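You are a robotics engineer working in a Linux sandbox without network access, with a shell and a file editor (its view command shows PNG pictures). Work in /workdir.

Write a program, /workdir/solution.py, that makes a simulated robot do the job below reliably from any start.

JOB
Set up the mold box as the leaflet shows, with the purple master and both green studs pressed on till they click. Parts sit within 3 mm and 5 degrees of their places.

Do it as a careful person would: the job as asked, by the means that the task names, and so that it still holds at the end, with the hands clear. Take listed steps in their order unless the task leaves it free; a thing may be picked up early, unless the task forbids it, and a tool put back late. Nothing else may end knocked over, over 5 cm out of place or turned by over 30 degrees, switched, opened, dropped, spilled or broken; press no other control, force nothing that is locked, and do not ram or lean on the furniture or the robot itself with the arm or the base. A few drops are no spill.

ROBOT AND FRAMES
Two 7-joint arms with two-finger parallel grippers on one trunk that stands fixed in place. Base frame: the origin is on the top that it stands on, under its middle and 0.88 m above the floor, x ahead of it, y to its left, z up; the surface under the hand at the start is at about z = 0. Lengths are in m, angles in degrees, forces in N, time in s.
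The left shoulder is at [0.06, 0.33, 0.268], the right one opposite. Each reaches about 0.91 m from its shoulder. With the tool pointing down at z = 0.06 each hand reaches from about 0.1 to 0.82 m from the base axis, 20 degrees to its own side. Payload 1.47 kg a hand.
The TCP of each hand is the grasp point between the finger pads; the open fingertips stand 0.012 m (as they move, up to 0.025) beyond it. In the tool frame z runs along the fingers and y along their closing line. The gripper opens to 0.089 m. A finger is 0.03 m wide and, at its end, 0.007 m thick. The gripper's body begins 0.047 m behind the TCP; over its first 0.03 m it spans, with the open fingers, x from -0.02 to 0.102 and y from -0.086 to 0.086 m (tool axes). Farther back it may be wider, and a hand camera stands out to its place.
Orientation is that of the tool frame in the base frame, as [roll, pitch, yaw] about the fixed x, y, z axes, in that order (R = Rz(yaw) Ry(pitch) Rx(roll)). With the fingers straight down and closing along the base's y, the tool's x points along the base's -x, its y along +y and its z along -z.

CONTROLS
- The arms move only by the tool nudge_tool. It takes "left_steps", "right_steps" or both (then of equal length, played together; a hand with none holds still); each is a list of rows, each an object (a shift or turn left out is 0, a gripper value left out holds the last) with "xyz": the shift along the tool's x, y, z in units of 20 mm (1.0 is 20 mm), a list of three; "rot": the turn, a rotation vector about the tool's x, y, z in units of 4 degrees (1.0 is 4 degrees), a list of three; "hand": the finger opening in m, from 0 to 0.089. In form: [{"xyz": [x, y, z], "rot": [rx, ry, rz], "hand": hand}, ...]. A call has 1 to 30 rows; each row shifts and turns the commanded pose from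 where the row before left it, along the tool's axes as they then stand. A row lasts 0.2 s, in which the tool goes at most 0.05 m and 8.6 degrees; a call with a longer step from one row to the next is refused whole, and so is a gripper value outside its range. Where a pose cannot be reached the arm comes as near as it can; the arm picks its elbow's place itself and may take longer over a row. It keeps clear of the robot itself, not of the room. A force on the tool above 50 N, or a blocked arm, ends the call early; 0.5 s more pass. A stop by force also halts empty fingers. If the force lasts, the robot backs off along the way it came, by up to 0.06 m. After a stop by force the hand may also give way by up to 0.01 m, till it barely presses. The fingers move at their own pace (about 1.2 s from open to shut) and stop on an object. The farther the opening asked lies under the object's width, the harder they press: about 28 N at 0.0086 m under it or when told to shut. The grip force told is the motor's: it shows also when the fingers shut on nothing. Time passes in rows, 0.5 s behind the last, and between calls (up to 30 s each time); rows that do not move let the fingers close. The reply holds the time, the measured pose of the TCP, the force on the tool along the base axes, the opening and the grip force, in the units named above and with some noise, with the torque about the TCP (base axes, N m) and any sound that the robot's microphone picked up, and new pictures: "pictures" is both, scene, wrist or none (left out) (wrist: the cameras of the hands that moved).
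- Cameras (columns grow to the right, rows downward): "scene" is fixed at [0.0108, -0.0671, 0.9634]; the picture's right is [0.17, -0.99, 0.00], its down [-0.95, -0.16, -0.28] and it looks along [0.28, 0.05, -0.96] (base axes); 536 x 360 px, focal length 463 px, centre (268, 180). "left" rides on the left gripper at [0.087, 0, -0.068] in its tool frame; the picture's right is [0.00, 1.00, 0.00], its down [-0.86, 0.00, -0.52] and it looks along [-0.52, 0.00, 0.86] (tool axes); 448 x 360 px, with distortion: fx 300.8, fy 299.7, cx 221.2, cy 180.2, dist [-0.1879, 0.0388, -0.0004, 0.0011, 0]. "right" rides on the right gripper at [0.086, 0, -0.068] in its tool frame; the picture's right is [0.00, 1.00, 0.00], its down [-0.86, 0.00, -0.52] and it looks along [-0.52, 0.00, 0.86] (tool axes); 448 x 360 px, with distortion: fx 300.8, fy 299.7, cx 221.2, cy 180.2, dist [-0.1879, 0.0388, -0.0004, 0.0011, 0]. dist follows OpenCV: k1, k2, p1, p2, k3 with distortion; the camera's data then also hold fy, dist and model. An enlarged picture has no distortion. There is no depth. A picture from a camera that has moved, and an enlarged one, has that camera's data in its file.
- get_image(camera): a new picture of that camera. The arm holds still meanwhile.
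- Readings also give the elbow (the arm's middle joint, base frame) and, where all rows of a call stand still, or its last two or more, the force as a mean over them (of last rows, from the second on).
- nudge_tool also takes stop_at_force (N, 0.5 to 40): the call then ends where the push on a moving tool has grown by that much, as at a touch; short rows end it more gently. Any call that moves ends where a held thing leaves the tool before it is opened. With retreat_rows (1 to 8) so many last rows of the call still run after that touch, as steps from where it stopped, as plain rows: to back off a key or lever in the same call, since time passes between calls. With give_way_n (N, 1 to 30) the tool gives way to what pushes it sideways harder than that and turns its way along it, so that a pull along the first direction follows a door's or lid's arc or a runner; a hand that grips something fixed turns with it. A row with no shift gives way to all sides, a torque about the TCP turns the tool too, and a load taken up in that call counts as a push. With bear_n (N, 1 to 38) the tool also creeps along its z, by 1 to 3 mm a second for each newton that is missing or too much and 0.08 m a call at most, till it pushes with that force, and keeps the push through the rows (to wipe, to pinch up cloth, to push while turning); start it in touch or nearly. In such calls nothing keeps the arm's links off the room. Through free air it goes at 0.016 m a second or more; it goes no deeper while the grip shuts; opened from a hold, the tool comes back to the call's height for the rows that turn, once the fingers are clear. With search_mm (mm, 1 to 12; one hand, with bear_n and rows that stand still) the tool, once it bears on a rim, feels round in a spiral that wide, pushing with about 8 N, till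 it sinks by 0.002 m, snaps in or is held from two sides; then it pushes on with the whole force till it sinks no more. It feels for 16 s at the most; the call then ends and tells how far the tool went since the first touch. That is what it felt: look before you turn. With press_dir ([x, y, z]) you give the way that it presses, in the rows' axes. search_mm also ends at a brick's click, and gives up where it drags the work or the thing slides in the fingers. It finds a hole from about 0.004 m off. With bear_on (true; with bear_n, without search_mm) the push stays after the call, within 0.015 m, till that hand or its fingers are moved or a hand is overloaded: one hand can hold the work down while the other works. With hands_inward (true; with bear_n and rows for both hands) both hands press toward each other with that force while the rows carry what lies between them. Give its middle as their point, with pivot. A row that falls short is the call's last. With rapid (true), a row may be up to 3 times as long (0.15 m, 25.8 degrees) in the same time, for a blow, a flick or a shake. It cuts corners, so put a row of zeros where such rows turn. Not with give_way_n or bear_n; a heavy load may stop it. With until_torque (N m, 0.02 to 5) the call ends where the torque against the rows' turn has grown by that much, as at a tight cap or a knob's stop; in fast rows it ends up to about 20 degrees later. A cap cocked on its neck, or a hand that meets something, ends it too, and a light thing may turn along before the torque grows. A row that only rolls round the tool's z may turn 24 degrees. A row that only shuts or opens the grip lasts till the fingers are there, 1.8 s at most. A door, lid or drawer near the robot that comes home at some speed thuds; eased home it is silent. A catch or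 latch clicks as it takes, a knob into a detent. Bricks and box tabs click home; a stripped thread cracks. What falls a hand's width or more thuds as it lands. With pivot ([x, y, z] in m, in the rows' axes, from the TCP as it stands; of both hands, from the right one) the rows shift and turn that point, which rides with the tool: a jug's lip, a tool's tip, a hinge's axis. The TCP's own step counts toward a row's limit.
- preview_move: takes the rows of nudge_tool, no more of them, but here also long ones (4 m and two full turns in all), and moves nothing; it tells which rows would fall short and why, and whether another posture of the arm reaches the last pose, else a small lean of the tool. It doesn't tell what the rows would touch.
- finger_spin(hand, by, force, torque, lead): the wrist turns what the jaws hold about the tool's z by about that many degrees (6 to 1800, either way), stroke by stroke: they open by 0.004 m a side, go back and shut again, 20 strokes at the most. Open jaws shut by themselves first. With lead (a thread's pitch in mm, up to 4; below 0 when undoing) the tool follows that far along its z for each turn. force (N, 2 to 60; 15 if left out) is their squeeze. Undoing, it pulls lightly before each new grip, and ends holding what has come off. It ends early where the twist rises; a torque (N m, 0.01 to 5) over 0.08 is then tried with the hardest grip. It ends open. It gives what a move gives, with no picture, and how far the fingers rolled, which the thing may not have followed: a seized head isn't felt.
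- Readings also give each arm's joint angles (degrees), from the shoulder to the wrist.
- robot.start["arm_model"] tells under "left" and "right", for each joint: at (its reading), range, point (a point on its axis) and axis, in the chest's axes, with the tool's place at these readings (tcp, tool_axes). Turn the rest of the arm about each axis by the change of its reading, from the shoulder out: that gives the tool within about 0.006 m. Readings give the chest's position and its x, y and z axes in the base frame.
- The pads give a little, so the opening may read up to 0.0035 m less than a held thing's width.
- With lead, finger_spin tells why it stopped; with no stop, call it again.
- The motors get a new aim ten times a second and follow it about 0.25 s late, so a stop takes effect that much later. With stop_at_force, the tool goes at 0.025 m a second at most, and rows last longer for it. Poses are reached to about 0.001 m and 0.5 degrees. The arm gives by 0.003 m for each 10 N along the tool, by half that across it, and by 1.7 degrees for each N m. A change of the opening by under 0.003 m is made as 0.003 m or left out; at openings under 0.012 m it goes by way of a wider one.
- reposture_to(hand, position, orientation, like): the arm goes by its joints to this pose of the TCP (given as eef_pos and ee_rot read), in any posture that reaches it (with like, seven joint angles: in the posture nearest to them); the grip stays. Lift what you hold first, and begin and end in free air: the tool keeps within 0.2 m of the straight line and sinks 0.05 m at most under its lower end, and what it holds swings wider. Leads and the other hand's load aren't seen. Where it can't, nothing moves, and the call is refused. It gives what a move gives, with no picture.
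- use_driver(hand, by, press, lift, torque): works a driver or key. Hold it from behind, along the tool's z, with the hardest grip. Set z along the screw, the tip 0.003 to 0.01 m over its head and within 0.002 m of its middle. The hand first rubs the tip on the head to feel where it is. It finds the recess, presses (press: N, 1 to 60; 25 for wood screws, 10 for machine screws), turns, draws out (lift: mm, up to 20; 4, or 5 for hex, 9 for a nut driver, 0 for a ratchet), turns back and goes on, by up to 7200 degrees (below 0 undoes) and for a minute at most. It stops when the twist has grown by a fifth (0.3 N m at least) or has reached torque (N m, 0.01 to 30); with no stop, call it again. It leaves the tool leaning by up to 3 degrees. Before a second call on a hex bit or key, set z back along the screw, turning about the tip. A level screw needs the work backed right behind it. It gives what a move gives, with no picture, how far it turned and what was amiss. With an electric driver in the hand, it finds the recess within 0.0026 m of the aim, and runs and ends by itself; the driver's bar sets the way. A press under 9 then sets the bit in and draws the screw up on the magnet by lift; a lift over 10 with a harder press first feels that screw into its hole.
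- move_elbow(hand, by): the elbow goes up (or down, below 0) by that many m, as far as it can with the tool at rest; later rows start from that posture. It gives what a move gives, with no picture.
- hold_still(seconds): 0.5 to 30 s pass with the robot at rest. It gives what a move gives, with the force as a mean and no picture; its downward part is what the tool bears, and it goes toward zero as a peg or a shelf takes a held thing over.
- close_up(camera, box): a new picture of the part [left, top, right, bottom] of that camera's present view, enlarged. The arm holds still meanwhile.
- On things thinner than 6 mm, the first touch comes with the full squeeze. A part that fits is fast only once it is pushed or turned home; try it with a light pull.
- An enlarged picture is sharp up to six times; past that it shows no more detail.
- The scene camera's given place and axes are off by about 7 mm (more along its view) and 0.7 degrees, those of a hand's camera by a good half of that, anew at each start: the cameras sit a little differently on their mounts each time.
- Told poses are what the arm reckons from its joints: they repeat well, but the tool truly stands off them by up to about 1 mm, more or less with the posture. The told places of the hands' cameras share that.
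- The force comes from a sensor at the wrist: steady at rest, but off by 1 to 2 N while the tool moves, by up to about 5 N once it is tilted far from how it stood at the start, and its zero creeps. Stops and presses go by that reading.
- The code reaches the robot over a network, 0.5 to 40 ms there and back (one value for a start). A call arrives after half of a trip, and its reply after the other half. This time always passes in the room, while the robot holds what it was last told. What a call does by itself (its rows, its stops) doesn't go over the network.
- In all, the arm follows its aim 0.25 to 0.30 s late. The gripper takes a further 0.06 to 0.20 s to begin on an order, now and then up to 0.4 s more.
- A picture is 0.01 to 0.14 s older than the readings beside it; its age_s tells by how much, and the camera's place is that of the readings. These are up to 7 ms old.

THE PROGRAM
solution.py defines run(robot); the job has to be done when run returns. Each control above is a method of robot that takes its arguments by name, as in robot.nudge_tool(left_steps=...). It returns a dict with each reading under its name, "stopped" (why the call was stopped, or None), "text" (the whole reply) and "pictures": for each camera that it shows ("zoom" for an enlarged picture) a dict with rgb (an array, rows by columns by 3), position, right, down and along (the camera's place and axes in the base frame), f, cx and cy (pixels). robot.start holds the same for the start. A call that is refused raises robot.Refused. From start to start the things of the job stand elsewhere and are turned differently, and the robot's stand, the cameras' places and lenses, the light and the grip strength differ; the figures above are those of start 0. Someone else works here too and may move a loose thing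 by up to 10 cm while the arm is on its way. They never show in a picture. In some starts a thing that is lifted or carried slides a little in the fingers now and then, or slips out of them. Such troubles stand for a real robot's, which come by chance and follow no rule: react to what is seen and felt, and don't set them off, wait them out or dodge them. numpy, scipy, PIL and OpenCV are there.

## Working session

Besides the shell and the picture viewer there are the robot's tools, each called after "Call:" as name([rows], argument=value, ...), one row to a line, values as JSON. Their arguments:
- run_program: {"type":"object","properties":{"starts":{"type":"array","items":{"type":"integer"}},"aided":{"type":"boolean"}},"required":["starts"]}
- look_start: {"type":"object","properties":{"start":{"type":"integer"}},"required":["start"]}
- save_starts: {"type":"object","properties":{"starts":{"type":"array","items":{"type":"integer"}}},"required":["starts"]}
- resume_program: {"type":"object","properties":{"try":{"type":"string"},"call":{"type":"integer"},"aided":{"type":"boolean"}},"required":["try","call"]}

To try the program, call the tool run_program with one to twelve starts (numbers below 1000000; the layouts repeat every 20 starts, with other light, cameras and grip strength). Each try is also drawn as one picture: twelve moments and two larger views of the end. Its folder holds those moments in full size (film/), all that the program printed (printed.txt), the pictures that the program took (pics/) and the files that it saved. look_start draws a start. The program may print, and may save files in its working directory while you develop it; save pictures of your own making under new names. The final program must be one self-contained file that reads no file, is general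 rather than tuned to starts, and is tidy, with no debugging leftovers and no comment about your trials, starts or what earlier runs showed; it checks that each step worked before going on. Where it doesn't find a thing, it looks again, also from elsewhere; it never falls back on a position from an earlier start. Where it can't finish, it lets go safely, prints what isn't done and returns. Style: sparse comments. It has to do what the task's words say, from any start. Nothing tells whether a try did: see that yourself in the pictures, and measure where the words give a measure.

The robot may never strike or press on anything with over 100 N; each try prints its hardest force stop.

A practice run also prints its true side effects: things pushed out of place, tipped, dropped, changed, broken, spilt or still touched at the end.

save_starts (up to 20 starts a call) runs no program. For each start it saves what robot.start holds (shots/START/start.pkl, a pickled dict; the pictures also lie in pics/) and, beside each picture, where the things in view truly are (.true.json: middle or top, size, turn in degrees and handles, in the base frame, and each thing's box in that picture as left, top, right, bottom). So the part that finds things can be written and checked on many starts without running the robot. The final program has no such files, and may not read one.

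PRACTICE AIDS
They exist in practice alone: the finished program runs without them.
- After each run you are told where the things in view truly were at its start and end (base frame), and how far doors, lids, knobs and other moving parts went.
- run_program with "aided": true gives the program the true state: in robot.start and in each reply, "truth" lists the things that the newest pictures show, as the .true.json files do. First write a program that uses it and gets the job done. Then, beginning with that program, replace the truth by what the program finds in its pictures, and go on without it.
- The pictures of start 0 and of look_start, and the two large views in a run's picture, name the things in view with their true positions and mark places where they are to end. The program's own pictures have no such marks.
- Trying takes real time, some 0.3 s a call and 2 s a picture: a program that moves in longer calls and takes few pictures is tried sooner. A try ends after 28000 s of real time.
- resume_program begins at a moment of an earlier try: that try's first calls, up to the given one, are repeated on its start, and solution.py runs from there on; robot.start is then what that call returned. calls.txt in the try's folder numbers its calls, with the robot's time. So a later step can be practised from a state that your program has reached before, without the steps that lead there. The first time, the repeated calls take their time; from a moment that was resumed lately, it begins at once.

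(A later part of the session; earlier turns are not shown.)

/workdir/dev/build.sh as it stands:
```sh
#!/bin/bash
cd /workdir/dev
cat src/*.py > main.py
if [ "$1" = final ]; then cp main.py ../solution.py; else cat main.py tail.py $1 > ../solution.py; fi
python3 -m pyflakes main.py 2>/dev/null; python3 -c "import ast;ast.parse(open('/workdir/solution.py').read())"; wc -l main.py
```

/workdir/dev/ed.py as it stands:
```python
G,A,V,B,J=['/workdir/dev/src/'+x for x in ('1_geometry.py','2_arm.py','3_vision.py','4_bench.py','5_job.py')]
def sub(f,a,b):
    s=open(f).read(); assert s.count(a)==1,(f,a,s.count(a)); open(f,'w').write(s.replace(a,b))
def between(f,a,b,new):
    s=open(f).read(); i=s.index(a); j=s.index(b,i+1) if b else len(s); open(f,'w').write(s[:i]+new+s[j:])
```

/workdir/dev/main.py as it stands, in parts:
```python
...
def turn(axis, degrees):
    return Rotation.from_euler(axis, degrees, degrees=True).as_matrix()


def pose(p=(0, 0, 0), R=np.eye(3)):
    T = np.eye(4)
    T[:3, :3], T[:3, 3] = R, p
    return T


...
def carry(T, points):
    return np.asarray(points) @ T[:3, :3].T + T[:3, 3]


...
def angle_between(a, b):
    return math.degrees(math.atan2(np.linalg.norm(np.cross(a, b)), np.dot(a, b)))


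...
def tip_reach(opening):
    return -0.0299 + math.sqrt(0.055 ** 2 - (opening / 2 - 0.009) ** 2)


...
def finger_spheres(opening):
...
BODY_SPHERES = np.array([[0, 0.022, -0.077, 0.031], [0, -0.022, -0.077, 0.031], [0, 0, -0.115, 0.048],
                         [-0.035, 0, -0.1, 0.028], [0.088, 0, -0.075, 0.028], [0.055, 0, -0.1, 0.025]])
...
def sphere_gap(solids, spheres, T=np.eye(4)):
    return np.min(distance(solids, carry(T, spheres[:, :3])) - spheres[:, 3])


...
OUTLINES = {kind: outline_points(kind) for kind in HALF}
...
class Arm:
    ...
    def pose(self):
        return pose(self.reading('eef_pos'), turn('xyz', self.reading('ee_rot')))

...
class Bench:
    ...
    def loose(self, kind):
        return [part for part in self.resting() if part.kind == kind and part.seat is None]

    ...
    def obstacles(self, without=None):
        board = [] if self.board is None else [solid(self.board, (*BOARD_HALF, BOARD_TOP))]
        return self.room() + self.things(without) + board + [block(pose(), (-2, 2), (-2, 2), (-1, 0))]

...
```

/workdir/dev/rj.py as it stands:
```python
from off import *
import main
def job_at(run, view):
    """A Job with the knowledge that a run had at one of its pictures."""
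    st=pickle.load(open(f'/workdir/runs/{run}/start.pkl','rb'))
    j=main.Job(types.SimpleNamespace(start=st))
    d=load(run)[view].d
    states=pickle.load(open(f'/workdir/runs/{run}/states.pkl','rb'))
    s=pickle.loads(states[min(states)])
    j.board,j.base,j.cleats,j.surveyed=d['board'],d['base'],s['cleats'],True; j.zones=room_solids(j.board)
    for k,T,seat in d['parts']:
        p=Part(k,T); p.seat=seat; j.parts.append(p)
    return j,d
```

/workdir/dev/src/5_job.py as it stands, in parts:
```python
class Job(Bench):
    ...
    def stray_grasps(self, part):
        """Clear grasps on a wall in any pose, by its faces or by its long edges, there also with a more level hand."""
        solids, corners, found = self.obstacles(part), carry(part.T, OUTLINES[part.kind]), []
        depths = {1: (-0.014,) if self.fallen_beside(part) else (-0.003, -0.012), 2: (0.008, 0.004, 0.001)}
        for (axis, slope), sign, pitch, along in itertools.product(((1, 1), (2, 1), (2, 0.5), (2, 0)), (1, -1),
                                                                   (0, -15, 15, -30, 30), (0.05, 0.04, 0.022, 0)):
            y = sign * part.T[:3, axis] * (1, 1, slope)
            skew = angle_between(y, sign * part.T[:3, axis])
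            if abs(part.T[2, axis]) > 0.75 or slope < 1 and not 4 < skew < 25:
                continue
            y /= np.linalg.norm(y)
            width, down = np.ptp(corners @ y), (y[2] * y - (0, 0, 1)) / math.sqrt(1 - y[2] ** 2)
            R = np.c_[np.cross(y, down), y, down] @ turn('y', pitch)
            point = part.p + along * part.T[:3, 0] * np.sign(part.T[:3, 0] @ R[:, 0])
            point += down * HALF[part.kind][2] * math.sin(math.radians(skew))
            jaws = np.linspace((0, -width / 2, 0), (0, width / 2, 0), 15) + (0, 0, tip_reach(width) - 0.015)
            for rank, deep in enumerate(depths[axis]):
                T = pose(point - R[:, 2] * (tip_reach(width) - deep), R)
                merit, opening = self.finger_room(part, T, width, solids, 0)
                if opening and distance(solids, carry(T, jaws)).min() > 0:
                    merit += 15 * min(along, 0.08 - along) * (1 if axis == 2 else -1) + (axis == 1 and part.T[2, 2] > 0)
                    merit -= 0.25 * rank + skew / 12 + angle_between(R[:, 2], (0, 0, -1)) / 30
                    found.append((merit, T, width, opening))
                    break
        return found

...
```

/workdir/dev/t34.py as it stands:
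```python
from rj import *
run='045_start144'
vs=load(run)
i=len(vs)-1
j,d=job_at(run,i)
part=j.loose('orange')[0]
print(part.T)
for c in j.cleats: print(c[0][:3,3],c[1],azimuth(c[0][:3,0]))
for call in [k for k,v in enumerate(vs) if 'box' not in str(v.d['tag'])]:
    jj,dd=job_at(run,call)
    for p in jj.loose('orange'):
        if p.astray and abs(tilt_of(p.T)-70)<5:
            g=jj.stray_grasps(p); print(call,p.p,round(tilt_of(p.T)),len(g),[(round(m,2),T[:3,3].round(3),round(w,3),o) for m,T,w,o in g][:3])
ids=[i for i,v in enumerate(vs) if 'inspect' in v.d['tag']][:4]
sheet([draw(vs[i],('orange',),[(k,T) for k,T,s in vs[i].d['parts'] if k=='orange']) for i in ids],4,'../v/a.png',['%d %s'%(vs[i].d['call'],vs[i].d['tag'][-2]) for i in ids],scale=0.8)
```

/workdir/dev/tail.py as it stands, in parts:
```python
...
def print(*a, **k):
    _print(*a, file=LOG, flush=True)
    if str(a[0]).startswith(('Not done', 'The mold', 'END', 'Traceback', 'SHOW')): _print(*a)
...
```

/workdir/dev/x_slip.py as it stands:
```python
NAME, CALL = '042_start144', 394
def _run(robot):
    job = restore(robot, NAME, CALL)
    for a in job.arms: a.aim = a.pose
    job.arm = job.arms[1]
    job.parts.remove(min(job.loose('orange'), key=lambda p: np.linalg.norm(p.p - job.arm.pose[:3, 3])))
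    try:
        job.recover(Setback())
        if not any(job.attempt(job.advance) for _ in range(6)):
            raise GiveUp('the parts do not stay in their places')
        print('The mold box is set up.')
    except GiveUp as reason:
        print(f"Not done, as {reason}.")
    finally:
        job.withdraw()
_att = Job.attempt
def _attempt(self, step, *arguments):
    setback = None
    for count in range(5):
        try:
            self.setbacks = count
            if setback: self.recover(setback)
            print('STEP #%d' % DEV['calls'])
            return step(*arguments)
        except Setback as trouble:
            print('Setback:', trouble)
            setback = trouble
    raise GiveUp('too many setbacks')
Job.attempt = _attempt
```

```bash
cd /workdir/dev; cat > t35.py <<'EOF'
from rj import *
run='045_start144'
j,d=job_at(run,20)
part=j.loose('orange')[0]
solids=j.obstacles(part)
corners=carry(part.T,OUTLINES['orange']); print('bottom',corners[:,2].min())
for slope in (1,0.5,0):
  for sign in (1,-1):
    for pitch in (0,-15,15):
      for along in (0.05,):
        y=sign*part.T[:3,2]*(1,1,slope); skew=angle_between(y,sign*part.T[:3,2]); y/=np.linalg.norm(y)
        width,down=np.ptp(corners@y),(y[2]*y-(0,0,1))/math.sqrt(1-y[2]**2)
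        R=np.c_[np.cross(y,down),y,down]@turn('y',pitch)
        point=part.p+along*part.T[:3,0]*np.sign(part.T[:3,0]@R[:,0])+down*0.027*math.sin(math.radians(skew))
        for deep in (0.001,):
            T=pose(point-R[:,2]*(tip_reach(width)-deep),R)
            lowest=min(carry(T,(x,yy,tip_reach(width)))[2] for x in(-0.015,0.015) for yy in (-width/2,width/2))
            sp=np.vstack([BODY_SPHERES+(0,0,0,0.003),finger_spheres(width+0.006)])
            gaps=[(round(sphere_gap([s],sp,T)*1000,1),k,s[0][:3,3].round(3).tolist()) for k,s in enumerate(solids)]
            print(slope,sign,pitch,T[:3,3].round(3),'low %.4f'%lowest,sorted(gaps)[:3])
EOF
python3 t35.py | sed 's/np.float64//g' | cut -c1-220
```

```text
bottom 0.009
1 1 0 [ 0.31  -0.237  0.042] low 0.0123 [((-10.5), 6, [0.524, -0.079, 0.091]), ((1.3), 30, [0.238, -0.009, 0.0]), ((10.3), 31, [0.0, 0.0, -0.5])]
1 1 -15 [ 0.315 -0.237  0.041] low 0.0086 [((-41.5), 6, [0.524, -0.079, 0.091]), ((-2.2), 30, [0.238, -0.009, 0.0]), ((6.8), 31, [0.0, 0.0, -0.5])]
1 1 15 [ 0.305 -0.237  0.041] low 0.0086 [((-2.2), 30, [0.238, -0.009, 0.0]), ((6.8), 31, [0.0, 0.0, -0.5]), ((9.9), 22, [0.251, -0.204, 0.01])]
1 -1 0 [ 0.21  -0.237  0.041] low 0.0110 [((-8.2), 17, [0.227, -0.109, 0.048]), ((-5.2), 22, [0.251, -0.204, 0.01]), ((0.0), 30, [0.238, -0.009, 0.0])]
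1 -1 -15 [ 0.205 -0.238  0.04 ] low 0.0074 [((-4.8), 22, [0.251, -0.204, 0.01]), ((-3.4), 30, [0.238, -0.009, 0.0]), ((-1.2), 17, [0.227, -0.109, 0.048])]
1 -1 15 [ 0.215 -0.238  0.04 ] low 0.0074 [((-8.0), 22, [0.251, -0.204, 0.01]), ((-7.7), 17, [0.227, -0.109, 0.048]), ((-3.4), 30, [0.238, -0.009, 0.0])]
0.5 1 0 [ 0.31  -0.241  0.039] low 0.0121 [((-10.7), 6, [0.524, -0.079, 0.091]), ((2.7), 30, [0.238, -0.009, 0.0]), ((5.4), 9, [0.393, -0.448, 0.052])]
0.5 1 -15 [ 0.315 -0.241  0.038] low 0.0083 [((-42.2), 6, [0.524, -0.079, 0.091]), ((-0.9), 30, [0.238, -0.009, 0.0]), ((4.7), 9, [0.393, -0.448, 0.052])]
0.5 1 15 [ 0.305 -0.241  0.038] low 0.0083 [((-0.9), 30, [0.238, -0.009, 0.0]), ((4.7), 9, [0.393, -0.448, 0.052]), ((8.1), 31, [0.0, 0.0, -0.5])]
0.5 -1 0 [ 0.21  -0.242  0.037] low 0.0109 [((-5.1), 22, [0.251, -0.204, 0.01]), ((-0.2), 17, [0.227, -0.109, 0.048]), ((1.4), 30, [0.238, -0.009, 0.0])]
0.5 -1 -15 [ 0.205 -0.242  0.037] low 0.0071 [((-4.8), 22, [0.251, -0.204, 0.01]), ((-2.2), 30, [0.238, -0.009, 0.0]), ((4.4), 17, [0.227, -0.109, 0.048])]
0.5 -1 15 [ 0.215 -0.242  0.037] low 0.0071 [((-6.5), 22, [0.251, -0.204, 0.01]), ((-2.2), 30, [0.238, -0.009, 0.0]), ((0.0), 17, [0.227, -0.109, 0.048])]
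0 1 0 [ 0.31  -0.244  0.034] low 0.0122 [((-12.1), 6, [0.524, -0.079, 0.091]), ((-6.9), 9, [0.393, -0.448, 0.052]), ((4.3), 30, [0.238, -0.009, 0.0])]
0 1 -15 [ 0.315 -0.244  0.034] low 0.0084 [((-43.9), 6, [0.524, -0.079, 0.091]), ((-7.0), 9, [0.393, -0.448, 0.052]), ((0.7), 30, [0.238, -0.009, 0.0])]
0 1 15 [ 0.305 -0.244  0.034] low 0.0084 [((-6.9), 9, [0.393, -0.448, 0.052]), ((0.7), 30, [0.238, -0.009, 0.0]), ((9.7), 31, [0.0, 0.0, -0.5])]
0 -1 0 [ 0.21  -0.244  0.033] low 0.0110 [((-5.2), 22, [0.251, -0.204, 0.01]), ((0.4), 23, [0.251, -0.264, 0.01]), ((3.1), 30, [0.238, -0.009, 0.0])]
0 -1 -15 [ 0.205 -0.244  0.032] low 0.0071 [((-4.3), 22, [0.251, -0.204, 0.01]), ((-2.4), 5, [0.06, -0.33, 0.125]), ((-0.6), 30, [0.238, -0.009, 0.0])]
0 -1 15 [ 0.215 -0.244  0.032] low 0.0071 [((-5.2), 22, [0.251, -0.204, 0.01]), ((-0.6), 30, [0.238, -0.009, 0.0]), ((0.4), 23, [0.251, -0.264, 0.01])]
```

```bash
cd /workdir/dev; cat > e.py <<'EOF'
from ed import *
sub(J,"(0, -15, 15, -30, 30), (0.05, 0.04, 0.022, 0)):","(0, 8, -15, 15, -30, 30), (0.058, 0.05, 0.04, 0.022, 0)):")
EOF
python3 e.py; ./build.sh x_slip.py; python3 t34.py | tail -12 | sed 's/np.float64//g' | cut -c1-250
```

```text
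1784 main.py
11 [ 0.2596 -0.2442  0.0226] 68 7 [((-2.56), array([ 0.315, -0.236,  0.042]), (0.054), (0.06000000000000002)), ((-3.2), array([ 0.315, -0.241,  0.039]), (0.054), (0.060404127673206236)), ((-3.14), array([ 0.307, -0.241,  0.039]), (0.054), (0.06040412
12 [ 0.2596 -0.2442  0.0226] 68 7 [((-2.56), array([ 0.315, -0.236,  0.042]), (0.054), (0.06000000000000002)), ((-3.2), array([ 0.315, -0.241,  0.039]), (0.054), (0.060404127673206236)), ((-3.14), array([ 0.307, -0.241,  0.039]), (0.054), (0.06040412
13 [ 0.2567 -0.2413  0.0226] 68 5 [((-0.44), array([ 0.312, -0.233,  0.042]), (0.054), (0.060000000000000046)), ((-3.2), array([ 0.312, -0.238,  0.039]), (0.054), (0.06040412767320618)), ((-3.14), array([ 0.304, -0.238,  0.039]), (0.054), (0.06040412
14 [ 0.2603 -0.2438  0.0217] 69 4 [((-3.12), array([ 0.307, -0.241,  0.038]), (0.054), (0.060379175309720916)), ((-2.18), array([ 0.202, -0.241,  0.037]), (0.054), (0.060379175309720916)), ((-1.84), array([ 0.202, -0.244,  0.033]), (0.053), (0.058980
15 [ 0.2603 -0.2438  0.0217] 69 4 [((-3.12), array([ 0.307, -0.241,  0.038]), (0.054), (0.060379175309720916)), ((-1.9), array([ 0.202, -0.241,  0.037]), (0.054), (0.060379175309720916)), ((-1.84), array([ 0.202, -0.244,  0.033]), (0.053), (0.0589800
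16 [ 0.2575 -0.2418  0.0217] 69 7 [((-2.26), array([ 0.298, -0.234,  0.042]), (0.054), (0.060000000000000074)), ((-2.87), array([ 0.298, -0.239,  0.038]), (0.054), (0.060379175309720916)), ((-3.19), array([ 0.313, -0.238,  0.038]), (0.054), (0.060379
17 [ 0.2595 -0.2435  0.0214] 70 3 [((-1.76), array([ 0.201, -0.241,  0.037]), (0.054), (0.06035819467293634)), ((-0.98), array([ 0.201, -0.244,  0.033]), (0.053), (0.06401573085523464)), ((-3.12), array([ 0.204, -0.244,  0.033]), (0.053), (0.05901573
18 [ 0.2595 -0.2435  0.0214] 70 3 [((-2.62), array([ 0.201, -0.241,  0.037]), (0.054), (0.06035819467293634)), ((-0.98), array([ 0.201, -0.244,  0.033]), (0.053), (0.06401573085523464)), ((-3.12), array([ 0.204, -0.244,  0.033]), (0.053), (0.05901573
19 [ 0.2582 -0.2452  0.0214] 70 3 [((-1.04), array([ 0.2  , -0.243,  0.037]), (0.054), (0.06035819467293634)), ((-2.0), array([ 0.2  , -0.246,  0.033]), (0.053), (0.05901573085523464)), ((-3.12), array([ 0.203, -0.246,  0.033]), (0.053), (0.059015730
20 [ 0.26   -0.2443  0.0216] 70 9 [((-2.53), array([ 0.315, -0.237,  0.042]), (0.054), (0.060000000000000046)), ((0.79), array([ 0.307, -0.237,  0.042]), (0.054), (0.07200000000000005)), ((-0.7), array([ 0.297, -0.237,  0.042]), (0.054), (0.060000000
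21 [ 0.26   -0.2443  0.0216] 70 9 [((-2.53), array([ 0.315, -0.237,  0.042]), (0.054), (0.060000000000000046)), ((0.79), array([ 0.307, -0.237,  0.042]), (0.054), (0.07200000000000005)), ((-0.7), array([ 0.297, -0.237,  0.042]), (0.054), (0.060000000
22 [ 0.2671 -0.241   0.0216] 70 4 [((-1.78), array([ 0.314, -0.234,  0.042]), (0.054), (0.060000000000000046)), ((0.94), array([ 0.304, -0.234,  0.042]), (0.054), (0.07200000000000005)), ((-2.27), array([ 0.314, -0.238,  0.038]), (0.055), (0.06050896
```

Call:
resume_program(try="042_start144", call=412)

```text
start 144: the program ran to its end; ended at 865 s after 157 calls; force stops 0; side effects: none; picture: runs/046_start144/film.png
truly, at the start (base frame, m): grooved base middle [0.145, -0.1, 0.022], turned -9.0 degrees; blue wall middle [0.215, 0.245, 0.036], turned 0.0 degrees; orange wall middle [0.249, -0.205, 0.036], turned 0.0 degrees; blue wall middle [0.215, 0.185, 0.036], turned 0.0 degrees; orange wall middle [0.249, -0.265, 0.036], turned 0.0 degrees; paperweight master middle [0.126, 0.047, 0.02], turned 34.0 degrees; locating stud middle [0.26, -0.173, 0.016], turned 124.0 degrees; locating stud middle [0.329, -0.148, 0.016], turned 125.0 degrees; mold box leaflet middle [0.486, -0.079, 0.133], turned -90.0 degrees; ultraviolet lamp start button middle [0.318, -0.485, 0.1], slid to -0.0 (shut 0.0, open 0.003); ultraviolet lamp plug middle [0.622, -0.52, 0.24], turned -90.0 degrees; ultraviolet lamp middle [0.368, -0.42, 0.048], turned -90.0 degrees; mold making board middle [0.235, -0.01, 0.01], turned -90.0 degrees; ultraviolet lamp tray middle [0.325, -0.42, 0.019], slid to 0.0 (shut 0.0, open 0.13); paint shaker rubber cup middle [0.403, 0.23, 0.082], slid to -0.0 (shut 0.0, open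 0.004); ultraviolet lamp cord middle [0.575, -0.497, 0.061]
truly, at the end (base frame, m): grooved base middle [0.188, -0.1, 0.022], turned -13.0 degrees; blue wall middle [0.196, -0.06, 0.048], turned -13.0 degrees; orange wall middle [0.149, -0.09, 0.048], turned -102.0 degrees; blue wall middle [0.179, -0.139, 0.048], turned -13.0 degrees; orange wall middle [0.227, -0.108, 0.048], turned -103.0 degrees; paperweight master middle [0.188, -0.1, 0.041], turned 35.0 degrees; locating stud middle [0.157, -0.119, 0.036], turned 76.0 degrees; locating stud middle [0.218, -0.081, 0.036], turned -77.0 degrees; ink bottle middle [0.518, -0.35, 0.578], turned -110.0 degrees; ink bottle middle [0.519, -0.304, 0.578], turned -58.0 degrees; ink bottle middle [0.515, -0.397, 0.578], turned -108.0 degrees; ink bottle middle [0.517, -0.252, 0.578], turned -100.0 degrees; ink bottle middle [0.517, -0.445, 0.578], turned -112.0 degrees; ink bottle middle [0.516, -0.493, 0.578], turned -91.0 degrees; resin stirrer head middle [0.346, 0.45, 0.299], slid to 0.0 (shut 0.0, open 0.11)
truly, parts that move: ultraviolet lamp start button slides from 0 (shut) to 3 (open) mm: -0 at the start, -0 to -0 on the way, -0 at the end; ultraviolet lamp tray slides from 0 (shut) to 130 (open) mm: 0 at the start, 0 to 0 on the way, 0 at the end; paint shaker rubber cup slides from 0 (shut) to 4 (open) mm: -0 at the start, -0 to -0 on the way, -0 at the end; resin stirrer head slides from 0 (shut) to 110 (open) mm: 0 at the start, 0 to 0 on the way, 0 at the end; resin stirrer paddle turns from 0 (shut) to 360 (open) degrees: 0 at the start, 0 to 0 on the way, 0 at the end; resin bench first stack first drawer slides from 0 (shut) to 380 (open) mm: 0 at the start, 0 to 0 on the way, 0 at the end
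The mold box is set up.
END calls 551 views 24 cpu 10
```

```bash
cd /workdir/dev; cut -c1-200 ../runs/046_start144/log.txt | grep -v " blue " | uniq -c | head -60
```

```text
      1 STEP #398
      1   refine 0.89 n24 orange [ 0.2505 -0.2689  0.036 ] tilt 10 az 180 | no truth
      1   picked #418 left head -0 w 0.006 in_hand [-0.0001  0.      0.0391] q [ 66.  49.  16.  54. -14.  88.  79.]
      1       #423 touch 2.5 at [-0.6 -0.9 29.8]
      1   let go #423 [0.2576 0.0201 0.0749] part [0.2575 0.02   0.0358] head 0 q [ 49.  -3.   8. 149.   1.  34.  57.]
      1   refine 0.75 n48 orange [0.258  0.0184 0.036 ] tilt 0 az -180 | no truth
      1   refine 1.77 n48 orange [0.258  0.0194 0.036 ] tilt 0 az -180 | no truth
      1   picked #437 left head 0 w 0.006 in_hand [-0.0001 -0.      0.028 ] q [ 43. -15.  14. 144.   5.  50.  54.]
      1   base True [ 0.1884 -0.0999  0.0275] -102.5 0.04 [2] no truth
      1   HELD orange not in view 0.006
      1       #444 touch 3 at [-0.1 -0.3  6.8]
      1       #449 touch 7 at [0.4 0.2 5. ]
      1   let go #449 [ 0.2278 -0.1084  0.0763] part [ 0.2279 -0.1084  0.0483] head -102 q [ 46.  14.  23. 128.  -9.  39. -27.]
      1 STEP #450
      1   inspect 0.38 left orange [ 0.2596 -0.2437  0.023 ] tilt 68 az -180 | no truth
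      1   refine 1.68 n48 orange [ 0.2596 -0.2427  0.023 ] tilt 68 az -179 | no truth
      1 Setback: the fingers missed the orange wall
      1 STEP #473
      1   inspect 1.04 right orange [ 0.2525 -0.2651  0.0206] tilt 99 az 163 | no truth
      1   refine 1.70 n48 orange [ 0.2525 -0.265   0.0206] tilt 99 az 163 | no truth
      1   picked #493 left head 163 w 0.0543 in_hand [-0.0214  0.      0.0152] q [  65.   42.   10.   72.   -3.   75. -123.]
      1   handed over #504 right 0.006
      1       #512 touch 2.5 at [-0.  -0.  31.1]
      1   let go #512 [0.2523 0.031  0.0663] part [0.218  0.0311 0.0371] head -0 q [  8.  14.  50. 135.  -0.  42.  58.]
      1 STEP #514
      1   refine 0.20 n48 orange [ 0.2272 -0.1074  0.0481] tilt 0 az -103 | no truth
      1   seated True drift 0.0 [2] orange [ 0.2275 -0.1078  0.0481] tilt 0 az -102 | no truth
      1   refine 0.64 n48 orange [0.2174 0.0328 0.036 ] tilt 0 az -180 | no truth
      1   refine 1.46 n48 orange [0.2174 0.0318 0.036 ] tilt 0 az -180 | no truth
      1   picked #530 right head 0 w 0.006 in_hand [-0.     -0.      0.0278] q [ 38. -10.  28. 139.   6.  51.  62.]
      1   base True [ 0.1883 -0.0985  0.027 ] -102.5 0.01 [2] no truth
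      1   HELD orange not in view 0.006
      1       #538 touch 3 at [ 0.8 -0.2 10.8]
      1       #543 touch 7 at [-0.1 -0.9  5. ]
      1   let go #543 [ 0.1491 -0.0907  0.0796] part [ 0.1491 -0.0908  0.0518] head -102 q [ 32. -35.  45. 168.  36.  44. 146.]
      1 STEP #544
      1   refine 0.27 n48 orange [ 0.2274 -0.1064  0.048 ] tilt 0 az -103 | no truth
      1   seated True drift 0.0 [1] orange [ 0.2279 -0.1075  0.048 ] tilt 0 az -102 | no truth
      1   refine 0.20 n48 orange [ 0.1492 -0.0895  0.048 ] tilt 0 az -102 | no truth
      1   seated True drift 0.0 [1] orange [ 0.1497 -0.0905  0.048 ] tilt 0 az -102 | no truth
      1 The mold box is set up.
      1 END calls 551 views 24 cpu 10
```

```bash
cd /workdir/dev; cp -r src src_046; ./build.sh; cat build.sh; cat brief.sh; wc -l src/*.py; ls /workdir/runs | tail -5
```

```text
1784 main.py
#!/bin/bash
cd /workdir/dev
cat src/*.py > main.py
if [ "$1" = final ]; then cp main.py ../solution.py; else cat main.py tail.py $1 > ../solution.py; fi
python3 -m pyflakes main.py 2>/dev/null; python3 -c "import ast;ast.parse(open('/workdir/solution.py').read())"; wc -l main.py
#!/bin/bash
for d in /workdir/runs/$1*; do echo "== $(basename $d)"; grep -E "Setback|seated False|not sit|Not done|Traceback|handed|SHOW|stopped in|touch 8" $d/log.txt | grep -v -E "stopped in row.*force|since the first touch" | cut -c1-${2:-150}; echo "   refused $(grep -c REFUSED $d/log.txt) picks $(grep -c picked $d/log.txt) wall-touches $(grep -c 'touch 7' $d/log.txt)"; done
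  271 src/1_geometry.py
  294 src/2_arm.py
  318 src/3_vision.py
  402 src/4_bench.py
  499 src/5_job.py
 1784 total
042_start149
043_start144
044_start144
045_start144
046_start144
```

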